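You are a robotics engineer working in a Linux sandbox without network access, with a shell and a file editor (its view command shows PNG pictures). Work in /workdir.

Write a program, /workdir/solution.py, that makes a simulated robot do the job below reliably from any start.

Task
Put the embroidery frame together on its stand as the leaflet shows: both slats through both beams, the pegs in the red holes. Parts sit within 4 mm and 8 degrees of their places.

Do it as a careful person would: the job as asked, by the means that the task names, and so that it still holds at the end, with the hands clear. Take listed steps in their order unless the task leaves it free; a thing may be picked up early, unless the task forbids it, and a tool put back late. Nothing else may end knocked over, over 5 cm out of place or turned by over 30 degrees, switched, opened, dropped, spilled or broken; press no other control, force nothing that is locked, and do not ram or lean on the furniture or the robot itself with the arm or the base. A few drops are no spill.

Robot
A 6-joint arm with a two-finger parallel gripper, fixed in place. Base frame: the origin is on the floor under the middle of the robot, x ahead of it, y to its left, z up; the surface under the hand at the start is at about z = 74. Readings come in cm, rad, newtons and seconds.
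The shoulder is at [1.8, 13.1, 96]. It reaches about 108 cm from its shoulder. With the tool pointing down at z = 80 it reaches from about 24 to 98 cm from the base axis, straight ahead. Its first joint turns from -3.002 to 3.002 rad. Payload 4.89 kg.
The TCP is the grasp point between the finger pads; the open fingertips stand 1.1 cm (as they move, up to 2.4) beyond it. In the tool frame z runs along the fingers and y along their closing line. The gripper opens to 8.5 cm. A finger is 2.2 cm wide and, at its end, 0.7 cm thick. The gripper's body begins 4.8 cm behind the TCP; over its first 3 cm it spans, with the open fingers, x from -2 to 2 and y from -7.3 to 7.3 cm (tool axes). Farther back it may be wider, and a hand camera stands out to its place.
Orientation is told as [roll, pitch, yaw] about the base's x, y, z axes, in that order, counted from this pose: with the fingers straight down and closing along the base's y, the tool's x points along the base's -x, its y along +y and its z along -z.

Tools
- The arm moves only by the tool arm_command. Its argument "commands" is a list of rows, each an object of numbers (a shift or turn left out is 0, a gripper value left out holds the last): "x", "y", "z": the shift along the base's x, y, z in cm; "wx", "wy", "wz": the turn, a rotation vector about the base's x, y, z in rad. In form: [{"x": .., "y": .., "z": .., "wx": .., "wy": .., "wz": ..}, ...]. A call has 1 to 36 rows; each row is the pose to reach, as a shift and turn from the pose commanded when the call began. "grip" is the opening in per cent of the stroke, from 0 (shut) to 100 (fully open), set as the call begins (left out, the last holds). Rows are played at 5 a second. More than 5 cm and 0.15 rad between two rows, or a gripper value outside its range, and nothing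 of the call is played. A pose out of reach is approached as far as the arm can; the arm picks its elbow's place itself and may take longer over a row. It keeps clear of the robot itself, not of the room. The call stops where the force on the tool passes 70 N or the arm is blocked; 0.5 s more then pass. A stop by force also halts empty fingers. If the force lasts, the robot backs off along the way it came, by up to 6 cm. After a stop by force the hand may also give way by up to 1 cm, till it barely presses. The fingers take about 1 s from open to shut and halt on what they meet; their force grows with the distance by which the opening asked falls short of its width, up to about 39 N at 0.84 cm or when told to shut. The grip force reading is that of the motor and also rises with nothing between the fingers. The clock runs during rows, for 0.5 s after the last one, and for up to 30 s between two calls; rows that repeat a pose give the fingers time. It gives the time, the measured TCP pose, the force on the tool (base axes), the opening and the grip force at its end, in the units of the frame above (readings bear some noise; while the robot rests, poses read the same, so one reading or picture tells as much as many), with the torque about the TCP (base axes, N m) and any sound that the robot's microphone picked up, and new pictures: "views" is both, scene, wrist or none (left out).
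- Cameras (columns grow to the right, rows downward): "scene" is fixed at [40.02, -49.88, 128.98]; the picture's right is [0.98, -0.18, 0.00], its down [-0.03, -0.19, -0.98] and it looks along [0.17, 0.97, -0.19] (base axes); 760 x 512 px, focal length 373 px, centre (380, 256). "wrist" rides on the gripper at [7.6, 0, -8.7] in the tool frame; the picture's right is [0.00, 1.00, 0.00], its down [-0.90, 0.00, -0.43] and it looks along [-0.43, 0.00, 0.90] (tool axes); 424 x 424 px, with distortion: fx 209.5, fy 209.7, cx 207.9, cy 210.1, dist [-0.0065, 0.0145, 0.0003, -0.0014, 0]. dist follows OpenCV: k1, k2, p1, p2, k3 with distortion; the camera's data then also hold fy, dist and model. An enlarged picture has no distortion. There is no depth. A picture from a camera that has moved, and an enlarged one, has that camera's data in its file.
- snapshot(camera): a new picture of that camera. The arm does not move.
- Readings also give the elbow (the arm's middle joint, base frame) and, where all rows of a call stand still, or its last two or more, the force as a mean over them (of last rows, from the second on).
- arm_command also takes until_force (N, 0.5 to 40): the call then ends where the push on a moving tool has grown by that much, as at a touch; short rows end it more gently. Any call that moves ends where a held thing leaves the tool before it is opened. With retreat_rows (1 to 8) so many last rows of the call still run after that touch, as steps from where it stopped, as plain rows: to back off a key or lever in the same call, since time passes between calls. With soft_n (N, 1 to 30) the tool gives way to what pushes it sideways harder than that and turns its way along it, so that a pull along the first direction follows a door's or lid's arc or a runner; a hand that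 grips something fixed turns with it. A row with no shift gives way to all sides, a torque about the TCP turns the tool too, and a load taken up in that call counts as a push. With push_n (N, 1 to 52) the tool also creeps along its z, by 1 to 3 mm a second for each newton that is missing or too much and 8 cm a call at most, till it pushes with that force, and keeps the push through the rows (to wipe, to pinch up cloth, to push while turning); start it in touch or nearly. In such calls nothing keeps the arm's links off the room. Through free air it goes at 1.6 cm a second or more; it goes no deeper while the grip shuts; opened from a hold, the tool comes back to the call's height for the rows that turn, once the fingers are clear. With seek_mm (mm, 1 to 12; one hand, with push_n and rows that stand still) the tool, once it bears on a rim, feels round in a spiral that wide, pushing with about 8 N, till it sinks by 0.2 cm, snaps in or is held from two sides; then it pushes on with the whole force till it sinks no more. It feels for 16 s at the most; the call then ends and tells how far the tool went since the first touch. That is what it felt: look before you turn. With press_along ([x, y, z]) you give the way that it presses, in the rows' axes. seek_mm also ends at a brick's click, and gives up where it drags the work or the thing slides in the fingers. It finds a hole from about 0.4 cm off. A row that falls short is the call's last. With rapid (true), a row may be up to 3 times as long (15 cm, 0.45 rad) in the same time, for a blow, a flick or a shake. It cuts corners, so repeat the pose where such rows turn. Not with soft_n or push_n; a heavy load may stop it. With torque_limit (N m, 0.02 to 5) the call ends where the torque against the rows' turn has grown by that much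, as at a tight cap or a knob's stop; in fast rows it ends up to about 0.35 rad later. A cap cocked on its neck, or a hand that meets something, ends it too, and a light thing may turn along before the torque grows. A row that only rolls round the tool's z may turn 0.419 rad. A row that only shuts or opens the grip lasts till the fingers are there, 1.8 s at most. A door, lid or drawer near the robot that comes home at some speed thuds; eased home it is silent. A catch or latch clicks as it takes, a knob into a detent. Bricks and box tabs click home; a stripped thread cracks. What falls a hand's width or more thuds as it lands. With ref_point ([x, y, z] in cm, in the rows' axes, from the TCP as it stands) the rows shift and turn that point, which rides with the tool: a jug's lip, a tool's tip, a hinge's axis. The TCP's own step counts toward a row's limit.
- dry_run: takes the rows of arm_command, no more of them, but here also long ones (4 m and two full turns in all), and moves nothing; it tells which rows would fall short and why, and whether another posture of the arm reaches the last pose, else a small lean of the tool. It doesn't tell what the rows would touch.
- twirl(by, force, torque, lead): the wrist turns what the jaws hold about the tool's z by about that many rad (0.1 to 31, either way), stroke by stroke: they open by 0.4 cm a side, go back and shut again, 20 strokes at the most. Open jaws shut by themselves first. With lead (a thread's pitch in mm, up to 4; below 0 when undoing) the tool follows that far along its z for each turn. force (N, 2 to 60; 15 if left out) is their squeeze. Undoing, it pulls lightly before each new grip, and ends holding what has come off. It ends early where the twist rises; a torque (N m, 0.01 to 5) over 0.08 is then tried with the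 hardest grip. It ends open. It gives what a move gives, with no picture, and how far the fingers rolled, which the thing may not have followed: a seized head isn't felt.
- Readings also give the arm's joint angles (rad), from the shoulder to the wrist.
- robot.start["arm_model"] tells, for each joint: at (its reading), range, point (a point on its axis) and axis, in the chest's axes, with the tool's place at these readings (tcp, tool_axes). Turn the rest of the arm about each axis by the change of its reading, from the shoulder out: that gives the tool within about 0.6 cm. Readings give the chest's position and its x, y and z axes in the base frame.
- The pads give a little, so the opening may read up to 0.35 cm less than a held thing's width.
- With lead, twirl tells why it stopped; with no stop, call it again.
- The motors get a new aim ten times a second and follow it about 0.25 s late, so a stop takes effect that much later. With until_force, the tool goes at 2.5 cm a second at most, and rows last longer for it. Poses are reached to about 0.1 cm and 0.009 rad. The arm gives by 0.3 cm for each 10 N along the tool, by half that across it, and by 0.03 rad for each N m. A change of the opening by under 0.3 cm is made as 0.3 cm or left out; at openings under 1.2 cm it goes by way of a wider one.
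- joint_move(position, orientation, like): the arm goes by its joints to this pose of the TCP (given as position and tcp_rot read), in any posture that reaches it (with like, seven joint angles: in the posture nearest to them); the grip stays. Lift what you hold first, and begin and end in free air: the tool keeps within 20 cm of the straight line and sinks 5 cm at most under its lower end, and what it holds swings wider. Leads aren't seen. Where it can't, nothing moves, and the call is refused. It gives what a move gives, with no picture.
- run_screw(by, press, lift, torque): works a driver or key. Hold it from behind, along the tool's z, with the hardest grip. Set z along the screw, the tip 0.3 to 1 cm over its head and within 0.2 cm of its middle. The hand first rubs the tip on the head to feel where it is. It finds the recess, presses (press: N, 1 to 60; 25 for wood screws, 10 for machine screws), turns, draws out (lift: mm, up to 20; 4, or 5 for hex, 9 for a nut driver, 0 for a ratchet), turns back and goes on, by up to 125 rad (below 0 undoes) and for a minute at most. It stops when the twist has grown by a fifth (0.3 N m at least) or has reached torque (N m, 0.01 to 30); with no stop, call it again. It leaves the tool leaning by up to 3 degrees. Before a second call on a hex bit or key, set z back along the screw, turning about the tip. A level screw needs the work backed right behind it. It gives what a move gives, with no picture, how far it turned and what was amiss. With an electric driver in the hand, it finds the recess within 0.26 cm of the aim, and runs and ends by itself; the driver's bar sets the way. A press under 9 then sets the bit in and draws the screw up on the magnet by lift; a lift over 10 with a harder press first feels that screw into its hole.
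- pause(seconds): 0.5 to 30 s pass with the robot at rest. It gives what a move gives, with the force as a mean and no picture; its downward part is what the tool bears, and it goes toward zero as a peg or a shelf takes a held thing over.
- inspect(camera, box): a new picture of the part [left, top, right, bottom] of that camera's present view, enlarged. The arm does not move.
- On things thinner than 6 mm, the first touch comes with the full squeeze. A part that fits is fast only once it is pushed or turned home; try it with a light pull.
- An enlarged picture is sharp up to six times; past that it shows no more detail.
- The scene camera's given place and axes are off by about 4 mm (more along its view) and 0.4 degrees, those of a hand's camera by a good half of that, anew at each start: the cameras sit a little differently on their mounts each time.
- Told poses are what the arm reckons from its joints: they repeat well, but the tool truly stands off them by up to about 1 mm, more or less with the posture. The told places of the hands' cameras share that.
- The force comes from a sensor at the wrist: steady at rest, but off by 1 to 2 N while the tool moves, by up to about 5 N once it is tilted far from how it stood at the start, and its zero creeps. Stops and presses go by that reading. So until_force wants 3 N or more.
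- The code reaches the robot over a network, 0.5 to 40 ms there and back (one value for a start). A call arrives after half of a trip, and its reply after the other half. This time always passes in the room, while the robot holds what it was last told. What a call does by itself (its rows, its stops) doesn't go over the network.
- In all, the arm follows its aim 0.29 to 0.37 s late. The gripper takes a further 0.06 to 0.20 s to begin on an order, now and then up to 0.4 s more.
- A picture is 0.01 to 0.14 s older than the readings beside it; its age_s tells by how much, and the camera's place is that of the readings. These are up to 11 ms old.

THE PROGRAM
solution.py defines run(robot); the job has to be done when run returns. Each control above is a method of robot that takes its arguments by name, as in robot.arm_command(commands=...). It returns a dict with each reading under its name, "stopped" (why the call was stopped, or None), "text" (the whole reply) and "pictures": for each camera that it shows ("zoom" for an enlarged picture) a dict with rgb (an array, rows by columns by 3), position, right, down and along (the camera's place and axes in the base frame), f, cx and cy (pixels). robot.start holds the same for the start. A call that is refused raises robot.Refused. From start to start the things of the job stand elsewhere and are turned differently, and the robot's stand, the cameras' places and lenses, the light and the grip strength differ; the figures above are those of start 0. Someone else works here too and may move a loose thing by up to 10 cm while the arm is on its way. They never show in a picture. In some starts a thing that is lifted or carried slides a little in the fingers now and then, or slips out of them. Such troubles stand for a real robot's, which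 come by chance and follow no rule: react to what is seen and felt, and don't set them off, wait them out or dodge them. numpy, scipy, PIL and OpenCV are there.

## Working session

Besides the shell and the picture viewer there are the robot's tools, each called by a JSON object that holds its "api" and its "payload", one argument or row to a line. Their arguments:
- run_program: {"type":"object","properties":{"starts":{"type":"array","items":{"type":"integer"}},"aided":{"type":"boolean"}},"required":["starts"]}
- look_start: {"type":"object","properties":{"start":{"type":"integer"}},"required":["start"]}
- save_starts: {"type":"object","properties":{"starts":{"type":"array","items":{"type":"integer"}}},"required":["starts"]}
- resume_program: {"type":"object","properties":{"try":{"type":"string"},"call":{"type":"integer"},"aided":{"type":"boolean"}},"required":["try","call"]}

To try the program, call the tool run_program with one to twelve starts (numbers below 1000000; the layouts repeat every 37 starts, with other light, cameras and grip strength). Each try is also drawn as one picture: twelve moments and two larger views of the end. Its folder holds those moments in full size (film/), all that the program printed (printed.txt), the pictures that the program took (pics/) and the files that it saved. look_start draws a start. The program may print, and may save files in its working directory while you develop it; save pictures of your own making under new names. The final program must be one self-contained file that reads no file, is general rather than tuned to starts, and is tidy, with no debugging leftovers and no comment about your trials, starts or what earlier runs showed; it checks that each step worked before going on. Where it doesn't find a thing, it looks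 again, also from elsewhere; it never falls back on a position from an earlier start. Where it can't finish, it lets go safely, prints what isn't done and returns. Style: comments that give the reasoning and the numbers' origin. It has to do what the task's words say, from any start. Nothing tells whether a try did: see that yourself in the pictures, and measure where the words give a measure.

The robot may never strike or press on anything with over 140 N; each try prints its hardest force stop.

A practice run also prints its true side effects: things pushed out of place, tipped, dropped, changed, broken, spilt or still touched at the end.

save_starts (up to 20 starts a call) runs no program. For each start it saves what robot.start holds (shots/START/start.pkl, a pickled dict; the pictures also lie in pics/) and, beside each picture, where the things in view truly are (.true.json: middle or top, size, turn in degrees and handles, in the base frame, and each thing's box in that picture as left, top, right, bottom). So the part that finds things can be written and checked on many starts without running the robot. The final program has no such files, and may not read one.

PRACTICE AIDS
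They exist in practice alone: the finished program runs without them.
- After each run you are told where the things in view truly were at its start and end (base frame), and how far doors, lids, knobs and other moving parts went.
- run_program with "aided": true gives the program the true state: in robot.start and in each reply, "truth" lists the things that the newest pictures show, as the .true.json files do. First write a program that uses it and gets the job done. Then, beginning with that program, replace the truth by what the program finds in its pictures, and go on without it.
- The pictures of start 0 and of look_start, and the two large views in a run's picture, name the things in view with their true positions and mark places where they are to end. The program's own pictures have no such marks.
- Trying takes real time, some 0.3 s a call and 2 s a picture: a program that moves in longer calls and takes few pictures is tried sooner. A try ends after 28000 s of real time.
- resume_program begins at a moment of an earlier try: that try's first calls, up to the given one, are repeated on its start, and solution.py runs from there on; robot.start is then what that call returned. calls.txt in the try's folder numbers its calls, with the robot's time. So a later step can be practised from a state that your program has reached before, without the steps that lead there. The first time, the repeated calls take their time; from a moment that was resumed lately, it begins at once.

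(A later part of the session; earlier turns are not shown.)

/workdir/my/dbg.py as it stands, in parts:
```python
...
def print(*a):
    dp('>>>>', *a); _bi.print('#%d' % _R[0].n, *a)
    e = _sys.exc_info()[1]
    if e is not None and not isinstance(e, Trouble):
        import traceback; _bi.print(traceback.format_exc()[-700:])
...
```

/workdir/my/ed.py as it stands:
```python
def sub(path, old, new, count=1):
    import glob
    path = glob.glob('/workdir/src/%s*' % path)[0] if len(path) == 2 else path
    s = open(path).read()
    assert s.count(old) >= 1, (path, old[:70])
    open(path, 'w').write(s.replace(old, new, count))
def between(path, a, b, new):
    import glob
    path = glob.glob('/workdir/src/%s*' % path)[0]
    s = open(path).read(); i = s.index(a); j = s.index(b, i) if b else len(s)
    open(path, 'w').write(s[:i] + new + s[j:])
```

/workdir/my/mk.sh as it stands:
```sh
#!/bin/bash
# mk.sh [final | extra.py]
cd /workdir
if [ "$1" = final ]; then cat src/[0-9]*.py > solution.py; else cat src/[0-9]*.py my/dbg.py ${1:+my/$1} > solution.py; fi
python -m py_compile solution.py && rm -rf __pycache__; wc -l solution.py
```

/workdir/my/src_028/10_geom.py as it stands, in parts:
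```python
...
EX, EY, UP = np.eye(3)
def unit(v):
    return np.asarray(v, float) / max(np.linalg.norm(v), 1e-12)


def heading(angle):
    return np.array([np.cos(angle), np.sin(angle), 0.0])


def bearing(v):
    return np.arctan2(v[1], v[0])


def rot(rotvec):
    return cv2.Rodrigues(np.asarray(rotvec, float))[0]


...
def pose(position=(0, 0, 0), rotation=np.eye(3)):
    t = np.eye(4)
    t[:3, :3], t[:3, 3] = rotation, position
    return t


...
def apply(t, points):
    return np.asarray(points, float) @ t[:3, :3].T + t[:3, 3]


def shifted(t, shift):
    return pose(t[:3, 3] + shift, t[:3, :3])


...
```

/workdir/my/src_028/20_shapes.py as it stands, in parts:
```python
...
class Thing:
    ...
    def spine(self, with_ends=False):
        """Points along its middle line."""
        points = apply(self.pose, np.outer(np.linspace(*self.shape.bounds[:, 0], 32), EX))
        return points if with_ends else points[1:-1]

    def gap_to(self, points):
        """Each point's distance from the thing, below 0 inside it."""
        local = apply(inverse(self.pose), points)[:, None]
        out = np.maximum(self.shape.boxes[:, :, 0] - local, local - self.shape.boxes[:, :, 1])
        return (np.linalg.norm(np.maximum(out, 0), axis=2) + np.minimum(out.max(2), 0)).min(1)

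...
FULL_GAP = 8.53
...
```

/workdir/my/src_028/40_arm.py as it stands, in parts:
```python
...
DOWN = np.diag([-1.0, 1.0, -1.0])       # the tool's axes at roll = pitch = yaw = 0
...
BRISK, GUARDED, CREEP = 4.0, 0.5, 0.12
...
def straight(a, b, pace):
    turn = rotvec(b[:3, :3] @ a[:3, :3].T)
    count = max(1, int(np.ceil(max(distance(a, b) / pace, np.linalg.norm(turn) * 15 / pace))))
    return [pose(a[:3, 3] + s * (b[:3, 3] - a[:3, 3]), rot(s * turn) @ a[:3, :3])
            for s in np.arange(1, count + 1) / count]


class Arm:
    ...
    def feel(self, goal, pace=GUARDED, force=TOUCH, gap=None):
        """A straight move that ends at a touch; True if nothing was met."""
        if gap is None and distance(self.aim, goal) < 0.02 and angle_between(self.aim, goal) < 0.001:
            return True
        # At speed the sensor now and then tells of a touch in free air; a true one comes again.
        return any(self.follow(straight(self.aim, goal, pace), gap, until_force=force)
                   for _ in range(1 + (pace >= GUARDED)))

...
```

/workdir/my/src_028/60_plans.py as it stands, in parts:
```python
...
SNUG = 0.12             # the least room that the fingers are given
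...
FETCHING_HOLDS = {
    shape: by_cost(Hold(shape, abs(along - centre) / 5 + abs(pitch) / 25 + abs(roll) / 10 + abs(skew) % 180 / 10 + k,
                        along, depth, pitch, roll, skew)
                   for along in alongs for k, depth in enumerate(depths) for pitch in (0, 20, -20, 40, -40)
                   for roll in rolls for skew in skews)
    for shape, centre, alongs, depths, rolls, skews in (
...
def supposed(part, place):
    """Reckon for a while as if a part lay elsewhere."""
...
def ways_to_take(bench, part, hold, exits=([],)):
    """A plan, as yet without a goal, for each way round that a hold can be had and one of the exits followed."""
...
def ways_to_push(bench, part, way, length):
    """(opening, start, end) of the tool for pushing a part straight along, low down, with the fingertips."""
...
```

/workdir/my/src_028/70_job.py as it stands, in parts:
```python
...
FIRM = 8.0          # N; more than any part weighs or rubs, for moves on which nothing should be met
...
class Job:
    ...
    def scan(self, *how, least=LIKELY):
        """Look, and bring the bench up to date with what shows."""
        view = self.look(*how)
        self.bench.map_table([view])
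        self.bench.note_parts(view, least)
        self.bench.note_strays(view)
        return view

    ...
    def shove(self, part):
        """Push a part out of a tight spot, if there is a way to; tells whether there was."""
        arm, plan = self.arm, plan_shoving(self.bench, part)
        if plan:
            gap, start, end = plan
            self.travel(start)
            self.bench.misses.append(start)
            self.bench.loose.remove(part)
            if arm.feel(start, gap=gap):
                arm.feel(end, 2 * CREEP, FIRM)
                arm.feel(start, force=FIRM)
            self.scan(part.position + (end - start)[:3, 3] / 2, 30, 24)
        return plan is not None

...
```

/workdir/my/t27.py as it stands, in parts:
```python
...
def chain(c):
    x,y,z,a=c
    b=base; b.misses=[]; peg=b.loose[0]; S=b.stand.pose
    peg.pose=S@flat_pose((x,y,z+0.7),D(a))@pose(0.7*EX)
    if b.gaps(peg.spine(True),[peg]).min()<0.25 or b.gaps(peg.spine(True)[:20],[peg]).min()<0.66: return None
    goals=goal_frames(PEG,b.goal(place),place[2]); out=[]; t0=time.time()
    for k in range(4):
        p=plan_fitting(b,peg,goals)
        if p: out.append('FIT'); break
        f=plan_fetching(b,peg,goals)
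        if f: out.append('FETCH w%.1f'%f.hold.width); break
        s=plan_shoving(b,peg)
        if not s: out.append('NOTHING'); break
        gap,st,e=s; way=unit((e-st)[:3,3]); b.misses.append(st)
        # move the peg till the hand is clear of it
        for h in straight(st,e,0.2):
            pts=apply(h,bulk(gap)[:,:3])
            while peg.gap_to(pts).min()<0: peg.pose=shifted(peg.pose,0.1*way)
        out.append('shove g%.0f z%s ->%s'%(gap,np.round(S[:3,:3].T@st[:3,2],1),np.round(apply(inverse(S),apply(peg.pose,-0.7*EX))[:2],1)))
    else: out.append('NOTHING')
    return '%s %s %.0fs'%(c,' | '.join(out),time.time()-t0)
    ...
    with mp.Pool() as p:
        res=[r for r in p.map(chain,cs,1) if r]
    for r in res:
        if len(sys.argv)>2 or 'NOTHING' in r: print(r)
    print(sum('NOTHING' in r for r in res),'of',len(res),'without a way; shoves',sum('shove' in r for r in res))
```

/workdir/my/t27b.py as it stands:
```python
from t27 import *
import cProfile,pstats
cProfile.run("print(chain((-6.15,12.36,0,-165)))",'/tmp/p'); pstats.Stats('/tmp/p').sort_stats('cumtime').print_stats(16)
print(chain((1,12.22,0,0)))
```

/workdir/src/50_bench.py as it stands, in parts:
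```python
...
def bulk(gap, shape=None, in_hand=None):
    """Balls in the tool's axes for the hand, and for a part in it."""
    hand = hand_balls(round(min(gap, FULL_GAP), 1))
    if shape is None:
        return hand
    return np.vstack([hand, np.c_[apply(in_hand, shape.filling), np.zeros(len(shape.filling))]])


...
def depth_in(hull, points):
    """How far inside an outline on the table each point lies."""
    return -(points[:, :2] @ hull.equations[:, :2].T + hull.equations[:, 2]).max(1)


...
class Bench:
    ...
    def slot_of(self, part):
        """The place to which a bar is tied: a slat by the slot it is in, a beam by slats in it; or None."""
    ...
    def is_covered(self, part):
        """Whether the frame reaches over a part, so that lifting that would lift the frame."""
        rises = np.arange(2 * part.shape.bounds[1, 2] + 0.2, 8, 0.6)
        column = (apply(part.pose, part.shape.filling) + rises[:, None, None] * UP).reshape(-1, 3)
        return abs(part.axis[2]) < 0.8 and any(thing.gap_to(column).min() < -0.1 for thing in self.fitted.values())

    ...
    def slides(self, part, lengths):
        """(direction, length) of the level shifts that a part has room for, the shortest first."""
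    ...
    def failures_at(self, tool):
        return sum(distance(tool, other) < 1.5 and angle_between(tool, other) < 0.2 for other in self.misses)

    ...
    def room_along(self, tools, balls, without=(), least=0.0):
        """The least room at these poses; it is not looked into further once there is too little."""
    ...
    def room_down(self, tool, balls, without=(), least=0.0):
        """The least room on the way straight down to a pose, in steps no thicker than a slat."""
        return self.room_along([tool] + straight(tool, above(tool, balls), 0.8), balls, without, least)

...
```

```bash
cd /workdir && python - <<'E'
import sys; sys.path.insert(0,'my')
from ed import *
between('20','    def gap_to(self','    def entry','''    def gap_to(self, points):
        """Each point's distance from the thing, below 0 inside it."""
        local = self.pose[:3, :3].T @ (points - self.position).T
        out = np.maximum(self.shape.boxes[:, :, :1] - local, local - self.shape.boxes[:, :, 1:])
        return (np.linalg.norm(np.maximum(out, 0), axis=1) + np.minimum(out.max(1), 0)).min(0)

''')
between('60','def ways_to_push',None,'''def ways_to_push(bench, part, way, length):
    """(opening, poses of the tool) for pushing a part along, low down, with the fingertips."""
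    body = apply(part.pose, part.shape.filling)
    target = np.r_[body.mean(0)[:2], body[:, 2].min() + 0.25]
    # A peg by a wall can only be met at its ends. Pushed on there at a slant, it rolls out.
    lengthwise = heading(bearing(part.axis * (part.axis @ way)))
    approaches = [way] + [lengthwise] * int(0.5 < lengthwise @ way < 0.9)
    # Along a wall, the hand keeps a little to the other side, leans that way, and may come in from there.
    for (aside, slew), approach, lean, quarters in itertools.product(
            ((0, 0), (1, 0), (-1, 0), (1, 0.6), (-1, 0.6)), approaches, (0, 0.5, -0.5, 0.85, 1.05), range(4)):
        # Leaning far, the lower finger of an open hand is a blade that reaches under the frame.
        gap = FULL_GAP if lean > 0.6 and quarters % 2 and not slew else 0.0
        hand, rotation = bulk(gap), rot(-lean * EY) @ rot(quarters * np.pi / 2 * UP) @ DOWN
        heights = hand[:, :3] @ rotation[2]
        edge = hand[heights < heights.min() + 0.1, :3].mean(0)
        rotation = rot((bearing(approach) - aside * slew) * UP) @ rot(-0.25 * aside * EX) @ rotation
        touch = pose(target + aside * 0.7 * np.cross(UP, approach) + abs(aside) * 0.25 * UP - rotation @ edge, rotation)
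        while part.gap_to(apply(touch, hand[:, :3])).min() < 0.1:
            touch = shifted(touch, -0.2 * approach)
        end = shifted(touch, length * way)
        for start in (shifted(touch, -back * approach) for back in (0.5, 2, 4, 7)):
            path = [touch] + straight(touch, end, 0.8) + straight(touch, start, 0.8)
            if bench.room_along(path, hand, [part], SNUG) < 0:
                break
            if bench.room_down(start, hand, (), SNUG) > 0 and not bench.failures_at(start):
                yield gap, start, touch, end


def plan_shoving(bench, part):
    """For a part that the fingers cannot get round: a push that frees it, or at least shifts it; or None."""
    best = None
    for way, length in bench.slides(part, () if bench.slot_of(part) else (1.2, 2.2, 3.5, 6, 10)):
        if depth_in(bench.table, part.spine() + length * way).min() > 4:
            push = next(ways_to_push(bench, part, way, length), None)
            best = push or best
            with supposed(part, shifted(part.pose, (length - 0.7) * way)):
                if push and not bench.is_covered(part) and any(
                        any(ways_to_take(bench, part, hold)) for hold in FETCHING_HOLDS[part.shape][:60]):
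                    return push
    return best


''')
E
grep -n "gap_to(" src/*.py | cut -c1-170
cd my; python - <<'E'
s=open('t27.py').read()
s=s.replace("gap,st,e=s; way=unit((e-st)[:3,3])","gap,st,tc,e=s; way=unit((e-tc)[:3,3])").replace("straight(st,e,0.2)","straight(tc,e,0.2)")
s=s.replace("'shove g%.0f z%s ->%s'%(gap,","'shove g%.0f w%s z%s ->%s'%(gap,np.round(S[:3,:3].T@(e-tc)[:3,3],1)[:2],")
s=s.replace("""        res=[r for r in p.map(chain,cs,1) if r]
    for r in res:
        if len(sys.argv)>2 or 'NOTHING' in r: print(r)
""","""        res=[]
        for r in p.imap(chain,cs):
            if r: res.append(r); print(r,flush=True)
""")
open('t27.py','w').write(s)
E
export OMP_NUM_THREADS=1 OPENBLAS_NUM_THREADS=1; time timeout 300 python t27b.py | cut -c1-170
```

```text
src/20_shapes.py:133:    def gap_to(self, points):
src/35_finding.py:205:                    if thing.shape in (STAND, REST, BLOCK) and thing.gap_to(sight).min() < 0.5]
src/35_finding.py:222:    gaps = np.min([underside[:, 2] - TABLE_Z] + [thing.gap_to(underside) for thing in known], axis=0)
src/50_bench.py:42:    return np.mean(a.gap_to(b.spine()) < 0.4) > 0.3
src/50_bench.py:147:        return part.shape is BEAM and any(other.shape is SLAT and part.gap_to(other.spine()).min() < -0.5
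src/50_bench.py:213:            lies_on = part.gap_to(spine - (other.shape.bounds[1, 2] + 0.4) * UP).min() < 0 < part.gap_to(spine).min()
src/50_bench.py:214:            lies_below = place[0] is not PEG and shadow.gap_to(spine).min() < (4 if other.shape is PEG else 2)
src/50_bench.py:222:        return abs(part.axis[2]) < 0.8 and any(thing.gap_to(column).min() < -0.1 for thing in self.fitted.values())
src/50_bench.py:259:                gaps[near] = np.minimum(gaps[near], thing.gap_to(points[near]) - berth)
src/50_bench.py:328:                        and min(self.stand.gap_to(line).min(), depth_in(self.table, line).min()) > 2 * margin):
src/60_plans.py:223:        while part.gap_to(apply(touch, hand[:, :3])).min() < 0.1:
(-6.15, 12.36, 0, -165) shove g0 w[-8.7  5. ] z[-0.4 -0.3 -0.9] ->[-14.6  17.3] | FETCH w1.4 22s
Thu Dec 24 22:17:12 2026    /tmp/p

         4994581 function calls (4993671 primitive calls) in 21.538 seconds

   Ordered by: cumulative time
   List reduced from 242 to 16 due to restriction <16>

   ncalls  tottime  percall  cumtime  percall filename:lineno(function)
        1    0.000    0.000   21.538   21.538 {built-in method builtins.exec}
        1    0.000    0.000   21.538   21.538 <string>:1(<module>)
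        1    0.001    0.001   21.538   21.538 /workdir/my/t27.py:7(chain)
        1    0.001    0.001   13.249   13.249 lib:1583(plan_shoving)
      234    0.001    0.000   13.185    0.056 {built-in method builtins.next}
       25    0.542    0.022   13.164    0.527 lib:1555(ways_to_push)
     4686    0.044    0.000    8.596    0.002 lib:1289(room_along)
     5147    0.187    0.000    8.546    0.002 lib:1280(room)
        2    0.009    0.004    8.025    4.013 lib:1540(plan_fetching)
      746    0.046    0.000    7.547    0.010 lib:1477(ways_to_take)
     2150    0.039    0.000    6.903    0.003 lib:1298(room_down)
     4257    2.887    0.001    5.674    0.001 lib:1268(gaps)
    55102    3.027    0.000    4.823    0.000 lib:254(gap_to)
     7205    0.929    0.000    4.732    0.001 lib:947(straight)
     5937    0.547    0.000    2.692    0.000 lib:905(__init__)
     7205    0.815    0.000    2.371    0.000 lib:50(rotvec)


(1, 12.22, 0, 0) shove g0 w[-7.1  7.1] z[ 0.5 -0.2 -0.9] ->[-5.6 18.9] | FETCH w4.6 11s
real	0m35.605s
user	0m32.424s
sys	0m0.245s
```

```bash
cd /workdir && python - <<'E'
import sys; sys.path.insert(0,'my')
from ed import *
sub('70','''            gap, start, end = plan
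''','''            gap, start, touch, end = plan
''')
sub('70','''                arm.feel(end, 2 * CREEP, FIRM)
                arm.feel(start, force=FIRM)
            self.scan(part.position + (end - start)[:3, 3] / 2, 30, 24)''','''                if arm.feel(touch, 2 * CREEP, FIRM):
                    arm.feel(end, 2 * CREEP, FIRM)
                    arm.feel(touch, force=FIRM)
                arm.feel(start, force=FIRM)
            self.scan(part.position + (end - touch)[:3, 3] / 2, 30, 24)''')
E
cat my/dbg.py; cat my/gremlin.py; my/mk.sh; cd my; export OMP_NUM_THREADS=1 OPENBLAS_NUM_THREADS=1; nohup python t27.py edge > e27_edge.txt 2>&1 &
```

```text
# ---- development only ----
import pickle as _pk, time as _tm
_LOG = []
def desc(T): return '%s y%.2f t%s' % (np.round(T[:3, 3], 2), np.degrees(bearing(T[:3, 0])), np.round(np.degrees(np.arcsin(np.clip(T[2, :2],-1,1))), 2))
def d6(T): return '%s %s' % (np.round(T[:3, 3], 2), np.round(np.degrees(rotvec(T)), 2))
np.set_printoptions(suppress=True)
import sys as _sys, builtins as _bi
_F = open('dbg.txt', 'w', buffering=1)
def dp(*a): _bi.print(*a, file=_F)
def print(*a):
    dp('>>>>', *a); _bi.print('#%d' % _R[0].n, *a)
    e = _sys.exc_info()[1]
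    if e is not None and not isinstance(e, Trouble):
        import traceback; _bi.print(traceback.format_exc()[-700:])
_R = []
def _where(k=2):
    f = _sys._getframe(k); n = []
    while f and len(n) < 4:
        if f.f_code.co_name not in ('follow', 'feel', 'set_gap', '_take', '_pic', '_gfollow', '_gclose', '<listcomp>', '<genexpr>'): n.append(f.f_code.co_name)
        f = f.f_back
    return '<'.join(n[:3])
class _Robot:
    def __init__(s, r): s.r = r; s.start = r.start; s.Refused = r.Refused; s.n = 0; s.last = r.start; _R[:] = [s]
    def __getattr__(s, name):
        def call(**kw):
            s.n += 1; rep = getattr(s.r, name)(**kw)
            if name == 'inspect':
                s.pic = (s.n, rep['pictures']['zoom'], rep.get('truth'))
            elif 'position' in rep:
                s.last = rep
                extra = [l for l in rep['text'].split('\n') if ':' in l and l.split(':')[0] not in ('clock','position','tcp_rot','contact_force','torque','finger_gap','finger_force','joint angles','elbow','joints allow a turn about the tool\'s z of','chest position','chest axes') or ':' not in l]
                dp(' #%d t%.0f %s r%d %s gap %.2f F%s %s' % (s.n, rep['clock'], _where(), len(kw.get('commands', [])), rep['position'], rep['finger_gap'], rep['contact_force'], ' '.join(extra).replace('the force on the tool changed by as much as was asked; the commanded pose now lies on the row\'s line, as far along as the tool got','TOUCH')[:200]))
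            return rep
        return call
_picture = Arm.picture
def _pic(self, things, target=None, radius=None):
    v = _picture(self, things, target, radius); n, p, truth = self.robot.pic
    v.rec = dict(n=n, where=_where(), picture={k: p[k] for k in ('rgb', 'f', 'cx', 'cy')}, truth=truth, carrier=self.pose, gap=self.gap, seat=self.lens.seat, balance=self.lens.balance,
                 things=[(t.shape.name, t.pose.copy()) for t in things], fits=[])
    _LOG.append(v.rec); dp(' #%d picture %s' % (n, v.rec['where'])); return v
Arm.picture = _pic
_fit = fit
def fit(things, views, slack, *a, **k):
    before = [t.pose for t in things]; q = _fit(things, views, slack, *a, **k)
    for t, b in zip(things, before):
        views[-1].rec['fits'].append((t.shape.name, b, t.pose.copy(), q, _where()))
        if _where().split('<')[0] not in ('best_of','weed'): dp('    fit %s %s q%.2f %s moved %s' % (_where().split('<')[0], t.shape.name, q, desc(t.pose), d6(inverse(b) @ t.pose)))
    return q
_Jtake = Job.take
def _take(self, part, plan):
    t = plan.hold.tool
    dp('== take %s at %s cost %.1f along %.1f fingers %s gap %.1f goal %s' % (part.shape.name, desc(plan.frame), plan.cost, plan.hold.along, np.round(t[:3, 2], 2), plan.gap, desc(plan.goal)))
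    _Jtake(self, part, plan); dp('   in hand off', d6(t @ self.arm.in_hand))
Job.take = _take
_Jg = Job.gauge
def gauge(self):
    v = _Jg(self); return v
_note = Bench.note_parts
def _np(self, view, *a):
    f = _note(self, view, *a)
    for t in f: view.rec['fits'].append((t.shape.name, t.pose, t.pose.copy(), t.share, 'found'))
    dp('    found', '; '.join('%s %s q%.2f' % (t.shape.name, desc(t.pose), t.share) for t in f), '| loose', ''.join(t.shape.name[0] for t in self.loose)); return f
Bench.note_parts = _np
_cal = Job.calibrate
def calibrate(self):
    _cal(self); dp('== seat', np.round((inverse(CAMERA) @ self.arm.lens.seat)[:3, 3], 2), np.round(rotvec(inverse(CAMERA) @ self.arm.lens.seat), 4))
Job.calibrate = calibrate
MAX_TROUBLES = 6
_run = run
def run(robot):
    try: _run(_Robot(robot))
    finally: _pk.dump(_LOG, open('log.pkl', 'wb'))

# ---- development only: extra drops at random moments ----
_rng = np.random.default_rng()
_G = dict(rows=None, left=5)
_P = {BEAM: 0.5, SLAT: 0.5, PEG: 0.25}
_close_on = Job.close_on
def _gclose(self, part, hold):
    _close_on(self, part, hold)
    _G['rows'] = int(_rng.uniform(12, 130 if part.shape is SLAT else 95)) if _G['left'] and _rng.random() < _P.get(part.shape, 0) else None
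Job.close_on = _gclose
_follow = Arm.follow
def _gfollow(self, poses, gap=None, **options):
    if self.held and _G['rows'] is not None:
        if len(poses) > _G['rows'] >= 0:
            k, _G['rows'] = _G['rows'], None
            _G['left'] -= 1
            _follow(self, poses[:k + 1], gap, **options)
            self.dropped, self.held = self.held, None
            dp('== GREMLIN drops', self.dropped.shape.name, desc(self.dropped.pose))
            op = self.opening
            _follow(self, [self.aim] if options else poses[k:k + 3], min(self.gap + 2.0, 8.5)); _follow(self, [self.aim], 0); self.opening = op
            raise Trouble('the %s was dropped on purpose' % self.dropped.shape.name)
        _G['rows'] = max(_G['rows'] - len(poses) - 4, 0)
    return _follow(self, poses, gap, **options)
Arm.follow = _gfollow
MAX_TROUBLES = 12
2167 solution.py
```

{"api": "resume_program", "payload": {
  "try": "028_start108",
  "call": 372
}}

```text
start 108: the program ran to its end; ended at 2515 s after 419 calls; force stops 0; side effects: none; picture: runs/029_start108/film.png
truly, at the start (base frame, cm): frame stand middle [57.0, 56.7, 76.6], turned -45.0 degrees; frame beam middle [43.2, 66.3, 75.6], turned 136.0 degrees; frame beam middle [42.0, 77.8, 75.6], turned -56.0 degrees; frame slat middle [76.5, 30.0, 76.3], turned -64.0 degrees; frame slat middle [83.7, 33.6, 76.3], turned -64.0 degrees; frame peg middle [20.9, 75.4, 74.7], turned -133.0 degrees; frame peg middle [19.5, 84.3, 74.7], turned -7.0 degrees; frame peg middle [40.9, 94.3, 74.7], turned -175.0 degrees; frame peg middle [28.2, 64.5, 74.7], turned -124.0 degrees; slat rest middle [80.1, 31.8, 74.9], turned -64.0 degrees
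truly, at the end (base frame, cm): frame stand middle [56.8, 56.9, 76.6], turned -45.0 degrees; frame beam middle [50.8, 62.8, 79.6], turned 135.0 degrees; frame beam middle [62.7, 50.9, 79.6], turned -45.0 degrees; frame slat middle [51.1, 51.2, 79.5], turned 135.0 degrees; frame slat middle [62.5, 62.4, 79.5], turned 135.0 degrees; frame peg middle [55.5, 46.8, 80.6], turned 46.0 degrees; frame peg middle [46.7, 55.5, 80.6], turned -151.0 degrees; frame peg middle [42.1, 59.8, 74.7], turned 153.0 degrees; peg block middle [31.5, 83.9, 75.0], turned -45.0 degrees; slat rest middle [80.1, 31.8, 74.9], turned -64.0 degrees
#117 Looking again, for no peg could be brought to hand.
#231 Looking again, for no peg could be brought to hand.
#302 Looking again, for no peg is to be had.
#352 Looking again, for no peg is to be had.
#401 Looking again, for no peg is to be had.
#419 Looking again, for no peg is to be had.
#419 Not done; still to be fitted: peg.
```

```bash
cd /workdir/my && grep -E "shove|== take|>>>>|fit look_closely peg" ../runs/029_start108/dbg.txt | sed 's/gap /g/; s/TOUCH.*/TOUCH/' | cut -c1-150 | head -90; cat e27_edge.txt | cut -c1-200
```

```text
    fit look_closely peg q0.93 [43.36 60.75 74.7 ] y-120.75 t[0. 0.] moved [0. 0. 0.] [ 0.   -0.    0.02]
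    fit look_closely peg q0.90 [43.36 60.72 74.7 ] y-120.53 t[0. 0.] moved [0.03 0.01 0.  ] [ 0.   -0.    0.22]
    fit look_closely peg q0.88 [43.4 60.7 74.7] y-119.82 t[-0.  0.] moved [-0.    0.04  0.  ] [0.   0.   0.71]
 #39 t1001 travel<shove<work_on r29 [44.94, 66.12, 87.97] g8.53 F[-0.2, -1.5, 1.3] 
 #40 t1007 shove<work_on<advance r24 [44.97, 66.08, 76.94] g0.00 F[-0.3, -1.5, 1.6] 
 #41 t1008 shove<work_on<advance r4 [44.72, 65.7, 76.89] g0.00 F[0.0, -1.2, 1.2] 
 #42 t1016 shove<work_on<advance r36 [36.46, 63.45, 76.89] g0.00 F[0.0, -1.2, 1.4] 
 #43 t1018 shove<work_on<advance r7 [35.05, 63.1, 76.92] g0.00 F[0.3, -1.3, 1.5] 
 #44 t1023 shove<work_on<advance r22 [44.7, 65.7, 76.92] g0.00 F[-0.5, -1.3, 1.4] 
 #45 t1025 shove<work_on<advance r3 [44.95, 66.07, 76.92] g0.00 F[-0.4, -1.3, 1.4] 
 #48 picture look<scan<shove
    fit look_closely peg q0.91 [43.35 60.73 74.7 ] y-120.69 t[ 0. -0.] moved [-0.  0.  0.] [-0.   -0.   -0.01]
 #51 t1055 travel<shove<work_on r4 [44.97, 66.17, 87.18] g8.53 F[0.1, -1.5, 1.5] 
 #52 t1060 shove<work_on<advance r22 [45.01, 66.24, 77.16] g0.00 F[-0.4, -1.5, 1.5] 
 #53 t1062 shove<work_on<advance r4 [44.71, 65.78, 77.12] g0.00 F[-0.1, -1.6, 1.4] 
 #54 t1070 shove<work_on<advance r36 [36.42, 63.68, 77.1] g0.00 F[0.0, -1.6, 1.3] 
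 #55 t1072 shove<work_on<advance r7 [35.01, 63.33, 77.14] g0.00 F[0.3, -1.4, 1.0] 
 #56 t1077 shove<work_on<advance r21 [44.72, 65.72, 77.12] g0.00 F[-0.4, -1.7, 1.3] 
 #57 t1078 shove<work_on<advance r3 [44.92, 66.18, 77.16] g0.00 F[-0.2, -1.7, 1.2] 
 #60 picture look<scan<shove
    fit look_closely peg q0.90 [43.34 60.71 74.7 ] y-120.74 t[ 0. -0.] moved [0. 0. 0.] [ 0.   -0.    0.01]
    fit look_closely peg q0.91 [43.38 60.73 74.7 ] y-120.19 t[-0. -0.] moved [-0.03  0.03  0.  ] [-0.    0.    0.55]
 #67 t1116 travel<shove<work_on r11 [45.01, 66.19, 88.01] g8.53 F[0.0, -1.6, 1.1] 
 #68 t1121 shove<work_on<advance r24 [44.98, 66.08, 76.94] g0.00 F[0.2, -1.8, 1.5] 
 #69 t1123 shove<work_on<advance r4 [44.75, 65.71, 76.93] g0.00 F[0.2, -1.2, 1.4] 
 #70 t1131 shove<work_on<advance r36 [36.44, 63.5, 76.92] g0.00 F[0.2, -1.5, 1.0] 
 #71 t1133 shove<work_on<advance r7 [35.02, 63.17, 76.93] g0.00 F[0.2, -1.3, 1.1] 
 #72 t1138 shove<work_on<advance r21 [44.76, 65.64, 76.93] g0.00 F[-0.2, -1.5, 1.0] 
 #73 t1139 shove<work_on<advance r3 [44.99, 66.1, 76.96] g0.00 F[-0.1, -1.8, 1.3] 
 #76 picture look<scan<shove
    fit look_closely peg q0.91 [43.37 60.74 74.7 ] y-120.67 t[ 0. -0.] moved [-0.  0.  0.] [-0.   -0.    0.02]
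 #79 t1178 travel<shove<work_on r28 [45.08, 66.34, 87.16] g8.53 F[0.0, -1.3, 0.8] 
 #80 t1183 shove<work_on<advance r22 [45.1, 66.36, 77.15] g0.00 F[-0.3, -1.1, 1.5] 
 #81 t1184 shove<work_on<advance r4 [44.85, 65.98, 77.11] g0.00 F[0.3, -1.2, 1.4] 
 #82 t1192 shove<work_on<advance r36 [36.54, 63.81, 77.09] g0.00 F[0.1, -1.2, 0.6] 
 #83 t1194 shove<work_on<advance r7 [35.16, 63.42, 77.12] g0.00 F[0.0, -1.1, 1.0] 
 #84 t1199 shove<work_on<advance r21 [44.87, 65.93, 77.11] g0.00 F[-0.2, -1.4, 0.8] 
 #85 t1200 shove<work_on<advance r2 [45.11, 66.3, 77.14] g0.00 F[0.0, -1.5, 1.1] 
 #88 picture look<scan<shove
    fit look_closely peg q0.87 [43.35 60.73 74.7 ] y-120.36 t[ 0. -0.] moved [-0. -0.  0.] [-0.   -0.   -0.01]
    fit look_closely peg q0.84 [43.42 60.71 74.7 ] y-119.66 t[-0.  0.] moved [-0.02  0.07  0.  ] [0.  0.  0.7]
 #95 t1249 travel<shove<work_on r36 [47.03, 68.9, 87.16] g8.53 F[-0.1, -1.3, 1.0] 
 #96 t1250 travel<shove<work_on r3 [46.75, 69.44, 87.19] g8.53 F[-0.4, -1.5, 0.8] 
 #97 t1255 shove<work_on<advance r22 [46.82, 69.45, 77.13] g0.00 F[-0.5, -1.4, 0.8] 
 #98 t1260 shove<work_on<advance r18 [44.8, 65.98, 77.09] g0.00 F[0.0, -0.9, 1.1] 
 #99 t1268 shove<work_on<advance r36 [36.58, 63.73, 77.09] g0.00 F[-0.1, -1.0, 1.0] 
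 #100 t1270 shove<work_on<advance r7 [35.19, 63.29, 77.11] g0.00 F[-0.1, -1.1, 1.0] 
 #101 t1274 shove<work_on<advance r21 [44.83, 65.91, 77.12] g0.00 F[-0.3, -1.3, 0.8] 
 #102 t1277 shove<work_on<advance r10 [46.76, 69.38, 77.11] g0.00 F[-0.4, -1.2, 0.9] 
 #105 picture look<scan<shove
    fit look_closely peg q0.94 [43.37 60.68 74.7 ] y-120.02 t[ 0. -0.] moved [0. 0. 0.] [-0. -0. -0.]
 #108 t1315 travel<shove<work_on r14 [44.74, 66.15, 88.01] g8.53 F[-0.1, -1.6, 0.9] 
 #109 t1320 shove<work_on<advance r24 [44.75, 66.16, 76.93] g0.00 F[0.1, -1.3, 1.2] 
 #110 t1322 shove<work_on<advance r4 [44.52, 65.78, 76.94] g0.00 F[0.0, -1.6, 0.9] 
 #111 t1330 shove<work_on<advance r36 [36.23, 63.54, 76.91] g0.00 F[0.0, -1.3, 0.9] 
 #112 t1332 shove<work_on<advance r7 [34.82, 63.14, 76.94] g0.00 F[0.0, -1.2, 0.9] 
 #113 t1337 shove<work_on<advance r22 [44.5, 65.75, 76.86] g0.00 F[-0.2, -1.6, 1.0] 
 #114 t1338 shove<work_on<advance r2 [44.76, 66.19, 76.92] g0.00 F[-0.5, -1.6, 1.0] 
 #117 picture look<scan<shove
>>>> Looking again, for no peg could be brought to hand.
    fit look_closely peg q0.93 [43.35 60.71 74.7 ] y-120.41 t[0. 0.] moved [ 0. -0.  0.] [ 0.   -0.   -0.05]
 #134 t1398 travel<shove<work_on r14 [45.57, 67.45, 88.0] g8.53 F[-0.4, -1.3, 0.8] 
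 #135 t1404 shove<work_on<advance r24 [45.58, 67.47, 76.92] g0.00 F[0.0, -1.8, 1.0] 
 #136 t1406 shove<work_on<advance r10 [44.51, 65.77, 76.92] g0.00 F[-0.2, -1.1, 0.7] 
 #137 t1414 shove<work_on<advance r36 [36.24, 63.62, 76.92] g0.00 F[0.2, -1.2, 0.8] 
 #138 t1416 shove<work_on<advance r7 [34.89, 63.22, 76.96] g0.00 F[-0.1, -1.4, 0.7] 
 #139 t1421 shove<work_on<advance r21 [44.55, 65.75, 76.87] g0.00 F[-0.5, -1.3, 1.1] 
 #140 t1423 shove<work_on<advance r5 [45.57, 67.45, 76.95] g0.00 F[-0.5, -1.5, 0.7] 
 #143 picture look<scan<shove
    fit look_closely peg q0.93 [43.35 60.72 74.7 ] y-120.42 t[0. 0.] moved [ 0. -0.  0.] [ 0.   -0.   -0.04]
 #146 t1457 travel<shove<work_on r14 [46.55, 69.22, 88.02] g8.53 F[-0.3, -1.5, 0.8] 
 #147 t1462 shove<work_on<advance r24 [46.52, 69.2, 76.88] g0.00 F[-0.5, -1.4, 0.8] 
 #148 t1467 shove<work_on<advance r18 [44.54, 65.82, 76.89] g0.00 F[-0.5, -1.3, 0.9] 
 #149 t1474 shove<work_on<advance r36 [36.28, 63.61, 76.92] g0.00 F[0.2, -1.3, 0.9] 
 #150 t1477 shove<work_on<advance r7 [34.85, 63.3, 76.94] g0.00 F[-0.5, -1.3, 0.8] 
 #151 t1482 shove<work_on<advance r21 [44.56, 65.76, 76.91] g0.00 F[-0.5, -1.4, 1.0] 
 #152 t1484 shove<work_on<advance r10 [46.59, 69.17, 76.91] g0.00 F[-0.6, -1.5, 0.7] 
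 #155 picture look<scan<shove
    fit look_closely peg q0.93 [43.35 60.7  74.7 ] y-120.45 t[ 0. -0.] moved [ 0. -0.  0.] [-0.   -0.   -0.03]
 #158 t1519 travel<shove<work_on r10 [45.1, 66.33, 87.16] g8.53 F[-0.7, -1.5, 1.0] 
 #159 t1524 shove<work_on<advance r22 [45.1, 66.35, 77.13] g0.00 F[-0.4, -1.3, 1.0] 
 #160 t1525 shove<work_on<advance r4 [44.86, 65.96, 77.12] g0.00 F[-0.5, -1.1, 0.7] 
 #161 t1533 shove<work_on<advance r36 [36.55, 63.78, 77.1] g0.00 F[-0.2, -1.0, 0.8] 
 #162 t1535 shove<work_on<advance r7 [35.14, 63.47, 77.09] g0.00 F[-0.1, -1.0, 0.8] 
 #163 t1541 shove<work_on<advance r22 [44.85, 65.88, 77.1] g0.00 F[-0.7, -1.2, 0.7] 
 #164 t1542 shove<work_on<advance r2 [45.1, 66.35, 77.13] g0.00 F[-0.7, -1.4, 0.7] 
 #167 picture look<scan<shove
    fit look_closely peg q0.91 [43.38 60.72 74.7 ] y-120.67 t[ 0. -0.] moved [ 0. -0.  0.] [-0. -0. -0.]
 #170 t1576 travel<shove<work_on r10 [45.89, 67.64, 87.16] g8.53 F[-0.6, -1.2, 0.8] 
 #171 t1582 shove<work_on<advance r22 [45.88, 67.62, 77.09] g0.00 F[-0.5, -0.9, 1.3] 
(-13, 12.22, 0, 0) shove g0 w[7.1 7.1] z[ 0.5 -0.  -0.9] ->[-6.2 19. ] | FETCH w4.6 10s
(-13, 12.22, 0, 180) shove g0 w[7.1 7.1] z[ 0.5 -0.  -0.9] ->[-6.4 18.9] | FETCH w1.4 12s
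(-13, 12.36, 0, -165) shove g0 w[5.  8.7] z[ 0.1 -0.2 -1. ] ->[-13.   12.4] | shove g0 w[5.  8.7] z[ 0.1 -0.2 -1. ] ->[-13.   12.4] | shove g0 w[5.  8.7] z[ 0.1 -0.2 -1. ] ->[-13.   12.4] | shove g0 w
(-13, 12.36, 0, -15) FETCH w1.4 3s
(-11, 12.22, 0, 0) shove g0 w[7.1 7.1] z[ 0.5 -0.2 -0.9] ->[-11.   12.2] | shove g0 w[7.1 7.1] z[ 0.5 -0.2 -0.9] ->[-11.   12.2] | shove g0 w[7.1 7.1] z[ 0.5 -0.2 -0.9] ->[-11.   12.2] | shove g0 w[7.
(-11, 12.22, 0, 180) shove g0 w[7.1 7.1] z[ 0.5 -0.2 -0.9] ->[-11.   12.2] | shove g0 w[7.1 7.1] z[ 0.5 -0.2 -0.9] ->[-11.   12.2] | shove g0 w[7.1 7.1] z[ 0.5 -0.2 -0.9] ->[-11.   12.2] | shove g0 w[
(-11, 12.36, 0, -165) NOTHING 14s
(-11, 12.36, 0, -15) shove g9 w[8.7 5. ] z[ 0.7 -0.2 -0.7] ->[-2.5 17.3] | FETCH w1.4 11s
(-9.5, 12.22, 0, 0) shove g0 w[7.1 7.1] z[ 0.5 -0.2 -0.9] ->[-9.5 12.2] | shove g0 w[7.1 7.1] z[ 0.5 -0.2 -0.9] ->[-9.5 12.2] | shove g0 w[7.1 7.1] z[ 0.5 -0.2 -0.9] ->[-9.5 12.2] | shove g0 w[7.1 7.1
(-9.5, 12.22, 0, 180) shove g0 w[4.2 4.2] z[ 0.8 -0.2 -0.6] ->[-9.5 12.2] | shove g0 w[4.2 4.2] z[ 0.8 -0.2 -0.6] ->[-9.5 12.2] | shove g9 w[4.2 4.2] z[ 0.8 -0.2 -0.6] ->[-5.7 16. ] | FETCH w1.4 28s
(-9.5, 12.36, 0, -165) NOTHING 13s
(-9.5, 12.36, 0, -15) shove g9 w[8.7 5. ] z[ 0.8 -0.2 -0.5] ->[-1.  17.3] | FETCH w1.4 11s
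(-8, 12.22, 0, 0) shove g9 w[7.1 7.1] z[ 0.8 -0.2 -0.6] ->[-1.1 19.1] | FETCH w1.4 9s
(-8, 12.22, 0, 180) shove g9 w[4.2 4.2] z[ 0.8 -0.2 -0.6] ->[-4.2 16. ] | FETCH w1.4 10s
(-8, 12.36, 0, -165) shove g0 w[-5.2  3. ] z[-0.4 -0.7 -0.6] ->[-8.  12.4] | shove g0 w[-5.2  3. ] z[-0.4 -0.7 -0.6] ->[-8.  12.4] | shove g0 w[-1.9  1.1] z[-0.1 -0.5 -0.9] ->[-8.  12.4] | shove g0 w[
(-8, 12.36, 0, -15) shove g9 w[5.2 3. ] z[ 0.7 -0.4 -0.6] ->[-3.  15.3] | FETCH w1.4 9s
(-6.15, 12.22, 0, 0) shove g0 w[-7.1  7.1] z[-0.5 -0.2 -0.9] ->[-6.2 12.2] | shove g0 w[-7.1  7.1] z[-0.5 -0.2 -0.9] ->[-6.2 12.2] | shove g0 w[-7.1  7.1] z[-0.5 -0.2 -0.9] ->[-6.2 12.2] | shove g0 w[
(-6.15, 12.22, 0, 180) shove g0 w[-1.6  1.6] z[ 0.  -0.2 -1. ] ->[-7.6 13.7] | FETCH w4.6 20s
(-6.15, 12.36, 0, -165) shove g0 w[-8.7  5. ] z[-0.4 -0.3 -0.9] ->[-14.6  17.3] | FETCH w1.4 14s
(-6.15, 12.36, 0, -15) shove g9 w[5.2 3. ] z[ 0.8 -0.3 -0.5] ->[-1.1 15.3] | FETCH w1.4 9s
(-4.5, 12.22, 0, 0) shove g0 w[-7.1  7.1] z[ 0.  -0.2 -1. ] ->[-4.5 12.2] | shove g0 w[-7.1  7.1] z[ 0.  -0.2 -1. ] ->[-4.5 12.2] | shove g0 w[-7.1  7.1] z[ 0.  -0.2 -1. ] ->[-4.5 12.2] | shove g0 w[-
(-4.5, 12.22, 0, 180) shove g0 w[-7.1  7.1] z[ 0.  -0.2 -1. ] ->[-11.5  19.2] | FETCH w1.4 16s
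(-4.5, 12.36, 0, -165) shove g0 w[-8.7  5. ] z[-0.1 -0.5 -0.9] ->[-4.5 12.4] | shove g0 w[-8.7  5. ] z[-0.1 -0.5 -0.9] ->[-4.5 12.4] | shove g0 w[-8.7  5. ] z[-0.1 -0.5 -0.9] ->[-4.5 12.4] | shove g0 
(-4.5, 12.36, 0, -15) shove g9 w[1.  0.6] z[ 0.8 -0.3 -0.5] ->[-3.6 12.9] | shove g0 w[3.  1.8] z[ 0.5 -0.7 -0.5] ->[-3.6 12.9] | shove g0 w[-1.1  1.9] z[ 0.4 -0.3 -0.9] ->[-3.6 12.9] | shove g0 w[-1.
(-2, 12.22, 0, 0) shove g0 w[-7.1  7.1] z[ 0.  -0.2 -1. ] ->[-8.6 18.9] | FETCH w4.6 16s
(-2, 12.22, 0, 180) shove g0 w[-2.5  2.5] z[ 0.  -0.2 -1. ] ->[-4.4 14.6] | FETCH w1.4 15s
(-2, 12.36, 0, -165) shove g0 w[-8.7  5. ] z[ 0.1 -0.2 -1. ] ->[-10.6  17.3] | FETCH w4.6 18s
(-2, 12.36, 0, -15) NOTHING 15s
(1, 12.22, 0, 0) shove g0 w[-7.1  7.1] z[ 0.5 -0.2 -0.9] ->[-5.6 18.9] | FETCH w4.6 12s
(1, 12.22, 0, 180) shove g0 w[2.5 2.5] z[ 0.  -0.2 -1. ] ->[ 1.  12.2] | shove g0 w[2.5 2.5] z[ 0.  -0.2 -1. ] ->[ 3.1 14.3] | FETCH w1.4 21s
(1, 12.36, 0, -165) NOTHING 14s
(1, 12.36, 0, -15) shove g0 w[8.7 5. ] z[-0.1 -0.2 -1. ] ->[ 9.6 17.3] | FIT 13s
(5, 12.22, 0, 0) shove g0 w[7.1 7.1] z[ 0.5 -0.6 -0.6] ->[ 5.  12.2] | shove g0 w[7.1 7.1] z[ 0.5 -0.6 -0.6] ->[ 5.  12.2] | shove g0 w[2.5 2.5] z[ 0.  -0.2 -1. ] ->[ 7.4 14.6] | FETCH w4.6 46s
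(5, 12.22, 0, 180) shove g0 w[7.1 7.1] z[ 0.5 -0.6 -0.6] ->[ 5.  12.2] | shove g0 w[7.1 7.1] z[ 0.5 -0.6 -0.6] ->[ 5.  12.2] | shove g0 w[2.5 2.5] z[ 0.  -0.2 -1. ] ->[ 5.  12.2] | shove g0 w[2.5 2.5]
(5, 12.36, 0, -165) NOTHING 14s
(5, 12.36, 0, -15) shove g0 w[8.7 5. ] z[ 0.4 -0.3 -0.9] ->[ 5.  12.4] | shove g0 w[8.7 5. ] z[ 0.4 -0.3 -0.9] ->[ 5.  12.4] | shove g0 w[8.7 5. ] z[ 0.4 -0.3 -0.9] ->[13.5 17.3] | FETCH w1.4 33s
(8, 12.22, 0, 0) FETCH w4.6 3s
(8, 12.22, 0, 180) FETCH w4.6 3s
(8, 12.36, 0, -165) NOTHING 13s
(8, 12.36, 0, -15) shove g0 w[8.7 5. ] z[ 0.4 -0.7 -0.6] ->[ 8.  12.4] | shove g0 w[8.7 5. ] z[ 0.4 -0.7 -0.6] ->[ 8.  12.4] | shove g0 w[8.7 5. ] z[ 0.4 -0.7 -0.6] ->[ 8.  12.4] | shove g0 w[8.7 5. ]
(11, 12.22, 0, 0) NOTHING 12s
(11, 12.22, 0, 180) NOTHING 15s
(11, 12.36, 0, -165) shove g0 w[-1.   0.6] z[ 0.2 -0.2 -1. ] ->[10.4 12.7] | shove g0 w[-1.   0.6] z[ 0.2 -0.2 -1. ] ->[ 9.8 13.1] | shove g0 w[ 1.  -0.6] z[ 0.3 -0.8 -0.5] ->[10.7 12.6] | NOTHING 55s
(11, 12.36, 0, -15) NOTHING 11s
(-13, -12.22, 0, 0) shove g0 w[ 4.2 -4.2] z[ 0.5 -0.  -0.9] ->[ -9.  -16.2] | FETCH w1.4 12s
(-13, -12.22, 0, -180) shove g0 w[ 7.1 -7.1] z[ 0.5 -0.  -0.9] ->[ -6.4 -18.9] | FETCH w1.4 13s
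(-13, -12.36, 0, 165) shove g0 w[ 5.  -8.7] z[ 0.1  0.2 -1. ] ->[-13.  -12.4] | shove g0 w[ 5.  -8.7] z[ 0.1  0.2 -1. ] ->[-13.  -12.4] | shove g0 w[ 5.  -8.7] z[ 0.1  0.2 -1. ] ->[-13.  -12.4] | shov
(-13, -12.36, 0, 15) FETCH w1.4 4s
(-11, -12.22, 0, 0) shove g0 w[ 7.1 -7.1] z[ 0.5  0.2 -0.9] ->[-11.  -12.2] | shove g0 w[ 7.1 -7.1] z[ 0.5  0.2 -0.9] ->[-11.  -12.2] | shove g0 w[ 7.1 -7.1] z[ 0.5  0.2 -0.9] ->[-11.  -12.2] | shove 
(-11, -12.22, 0, -180) shove g0 w[ 7.1 -7.1] z[ 0.5  0.2 -0.9] ->[-11.  -12.2] | shove g0 w[ 7.1 -7.1] z[ 0.5  0.2 -0.9] ->[-11.  -12.2] | shove g0 w[ 7.1 -7.1] z[ 0.5  0.2 -0.9] ->[-11.  -12.2] | sho
(-11, -12.36, 0, 165) NOTHING 12s
(-11, -12.36, 0, 15) shove g9 w[ 8.7 -5. ] z[ 0.7  0.2 -0.7] ->[ -2.5 -17.3] | FETCH w1.4 10s
(-9.5, -12.22, 0, 0) shove g0 w[ 7.1 -7.1] z[ 0.5  0.2 -0.9] ->[ -9.5 -12.2] | shove g0 w[ 7.1 -7.1] z[ 0.5  0.2 -0.9] ->[ -9.5 -12.2] | shove g0 w[ 7.1 -7.1] z[ 0.5  0.2 -0.9] ->[ -9.5 -12.2] | shove
(-9.5, -12.22, 0, -180) shove g0 w[ 4.2 -4.2] z[ 0.8  0.2 -0.6] ->[ -9.5 -12.2] | shove g0 w[ 4.2 -4.2] z[ 0.8  0.2 -0.6] ->[ -9.5 -12.2] | shove g0 w[ 4.2 -4.2] z[ 0.8  0.2 -0.6] ->[ -9.5 -12.2] | sh
(-9.5, -12.36, 0, 165) shove g0 w[-1.9 -1.1] z[-0.4  0.7 -0.6] ->[ -9.5 -12.4] | shove g0 w[-1.9 -1.1] z[-0.4  0.7 -0.6] ->[ -9.5 -12.4] | shove g0 w[-1.9 -1.1] z[-0.4  0.7 -0.6] ->[ -9.5 -12.4] | sho
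(-9.5, -12.36, 0, 15) shove g9 w[ 8.7 -5. ] z[ 0.7  0.2 -0.7] ->[ -1.  -17.3] | FETCH w1.4 13s
(-8, -12.22, 0, 0) shove g9 w[ 4.2 -4.2] z[ 0.8  0.2 -0.6] ->[ -3.9 -16.3] | FETCH w1.4 15s
(-8, -12.22, 0, -180) shove g9 w[ 4.2 -4.2] z[ 0.8  0.2 -0.6] ->[ -4.2 -16. ] | FETCH w1.4 13s
(-8, -12.36, 0, 165) shove g9 w[-5.2 -3. ] z[-0.7  0.4 -0.6] ->[-13.  -15.3] | FETCH w1.4 14s
(-8, -12.36, 0, 15) shove g9 w[ 5.2 -3. ] z[ 0.7  0.4 -0.6] ->[ -3.  -15.3] | FETCH w1.4 13s
(-6.15, -12.22, 0, 0) shove g0 w[-4.2 -4.2] z[-0.5  0.2 -0.9] ->[ -6.2 -12.2] | shove g0 w[-4.2 -4.2] z[-0.5  0.2 -0.9] ->[ -6.2 -12.2] | shove g0 w[-4.2 -4.2] z[-0.5  0.2 -0.9] ->[ -6.2 -12.2] | shov
(-6.15, -12.22, 0, -180) shove g0 w[-7.1 -7.1] z[-0.5  0.2 -0.9] ->[ -6.2 -12.2] | shove g9 w[ 1.6 -1.6] z[ 0.8  0.2 -0.6] ->[ -5.  -13.4] | shove g9 w[ 1.6 -1.6] z[ 0.9  0.1 -0.5] ->[ -3.8 -14.6] | F
(-6.15, -12.36, 0, 165) shove g0 w[-8.7 -5. ] z[-0.4  0.3 -0.9] ->[ -6.2 -12.4] | shove g0 w[-8.7 -5. ] z[-0.4  0.3 -0.9] ->[-14.6 -17.3] | FETCH w1.4 23s
(-6.15, -12.36, 0, 15) shove g9 w[ 5.2 -3. ] z[ 0.8  0.3 -0.5] ->[ -1.1 -15.3] | FETCH w1.4 13s
(-4.5, -12.22, 0, 0) shove g0 w[-7.1 -7.1] z[ 0.   0.2 -1. ] ->[ -4.5 -12.2] | shove g0 w[-7.1 -7.1] z[ 0.   0.2 -1. ] ->[ -4.5 -12.2] | shove g0 w[-7.1 -7.1] z[ 0.   0.2 -1. ] ->[-11.1 -18.9] | FIT 3
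(-4.5, -12.22, 0, -180) shove g0 w[-7.1 -7.1] z[ 0.   0.2 -1. ] ->[-11.5 -19.2] | FETCH w1.4 14s
(-4.5, -12.36, 0, 165) shove g0 w[-8.7 -5. ] z[-0.4  0.3 -0.9] ->[ -4.5 -12.4] | shove g0 w[-8.7 -5. ] z[-0.4  0.3 -0.9] ->[ -4.5 -12.4] | shove g0 w[-8.7 -5. ] z[-0.1  0.5 -0.9] ->[ -4.5 -12.4] | sho
(-4.5, -12.36, 0, 15) shove g9 w[ 1.  -0.6] z[ 0.8  0.2 -0.5] ->[ -3.6 -12.9] | shove g0 w[ 3.  -1.7] z[ 0.5  0.7 -0.5] ->[ -3.6 -12.9] | shove g0 w[-1.1 -1.9] z[ 0.4  0.3 -0.9] ->[ -3.6 -12.9] | shov
(-2, -12.22, 0, 0) shove g0 w[-2.5 -2.5] z[ 0.   0.2 -1. ] ->[ -2.  -12.2] | shove g0 w[-2.5 -2.5] z[ 0.   0.2 -1. ] ->[ -4.1 -14.3] | FETCH w1.4 21s
(-2, -12.22, 0, -180) shove g0 w[-2.5 -2.5] z[ 0.   0.2 -1. ] ->[ -4.4 -14.6] | FETCH w1.4 15s
(-2, -12.36, 0, 165) shove g0 w[-8.7 -5. ] z[ 0.1  0.2 -1. ] ->[-10.6 -17.3] | FETCH w4.6 15s
(-2, -12.36, 0, 15) NOTHING 13s
(1, -12.22, 0, 0) shove g0 w[-2.5 -2.5] z[ 0.5  0.2 -0.9] ->[  1.  -12.2] | shove g0 w[-2.5 -2.5] z[ 0.5  0.2 -0.9] ->[ -1.1 -14.3] | FETCH w1.4 31s
(1, -12.22, 0, -180) shove g0 w[-2.5 -2.5] z[ 0.5  0.2 -0.9] ->[ -1.2 -14.4] | FETCH w1.4 19s
(1, -12.36, 0, 165) shove g0 w[-1.  -0.6] z[ 0.5  0.1 -0.9] ->[  0.1 -12.9] | shove g0 w[ 1.1 -1.9] z[-0.4  0.3 -0.9] ->[  0.1 -12.9] | shove g0 w[ 1.1 -1.9] z[-0.4  0.3 -0.9] ->[  0.1 -12.9] | shove 
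(1, -12.36, 0, 15) shove g0 w[ 8.7 -5. ] z[-0.1  0.2 -1. ] ->[  9.6 -17.3] | FIT 17s
(5, -12.22, 0, 0) shove g0 w[ 7.1 -7.1] z[ 0.5  0.2 -0.9] ->[  5.  -12.2] | shove g0 w[ 2.5 -2.5] z[ 0.   0.2 -1. ] ->[  7.4 -14.6] | FETCH w4.6 45s
(5, -12.22, 0, -180) shove g0 w[ 7.1 -7.1] z[ 0.5  0.2 -0.9] ->[  5.  -12.2] | shove g0 w[ 7.1 -7.1] z[ 0.5  0.6 -0.6] ->[  5.  -12.2] | shove g0 w[ 2.5 -2.5] z[ 0.   0.2 -1. ] ->[  5.  -12.2] | shove
(5, -12.36, 0, 165) NOTHING 19s
(5, -12.36, 0, 15) shove g0 w[ 8.7 -5. ] z[ 0.4  0.3 -0.9] ->[  5.  -12.4] | shove g0 w[ 8.7 -5. ] z[ 0.4  0.3 -0.9] ->[  5.  -12.4] | shove g0 w[ 8.7 -5. ] z[ 0.4  0.3 -0.9] ->[ 13.5 -17.3] | FETCH w
(8, -12.22, 0, 0) shove g9 w[ 4.2 -4.2] z[ 0.8  0.2 -0.6] ->[ 12.1 -16.3] | FETCH w1.4 17s
(8, -12.22, 0, -180) shove g9 w[ 4.2 -4.2] z[ 0.8  0.2 -0.6] ->[ 11.8 -16. ] | FETCH w1.4 20s
(8, -12.36, 0, 165) NOTHING 25s
(8, -12.36, 0, 15) shove g9 w[ 8.7 -5. ] z[ 0.7  0.4 -0.6] ->[ 16.5 -17.3] | FETCH w1.4 21s
(11, -12.22, 0, 0) shove g9 w[ 0.8 -0.8] z[ 0.8  0.2 -0.6] ->[ 11.7 -12.9] | shove g0 w[-7.1 -7.1] z[ 0.1  0.2 -1. ] ->[  5.3 -19.4] | FIT 39s
(11, -12.22, 0, -180) shove g9 w[ 0.8 -0.8] z[ 0.8  0.2 -0.6] ->[ 11.4 -12.6] | shove g0 w[-7.1 -7.1] z[ 0.1  0.2 -1. ] ->[  4.7 -19.4] | FETCH w1.4 44s
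(11, -12.36, 0, 165) shove g0 w[-1.9 -1.1] z[ 0.1  0.2 -1. ] ->[  9.2 -13.4] | shove g0 w[ 3.  -5.2] z[ 0.7  0.4 -0.6] ->[  9.2 -13.4] | shove g0 w[ 3.  -5.2] z[ 0.7  0.4 -0.6] ->[  9.2 -13.4] | shove
(11, -12.36, 0, 15) shove g9 w[ 1.  -0.6] z[ 0.8  0.2 -0.5] ->[ 11.9 -12.9] | shove g0 w[-0.6 -1. ] z[ 0.4  0.3 -0.9] ->[ 11.9 -12.9] | shove g0 w[-0.6 -1. ] z[ 0.4  0.3 -0.9] ->[ 11.9 -12.9] | shove 
38 of 88 without a way; shoves 71
```

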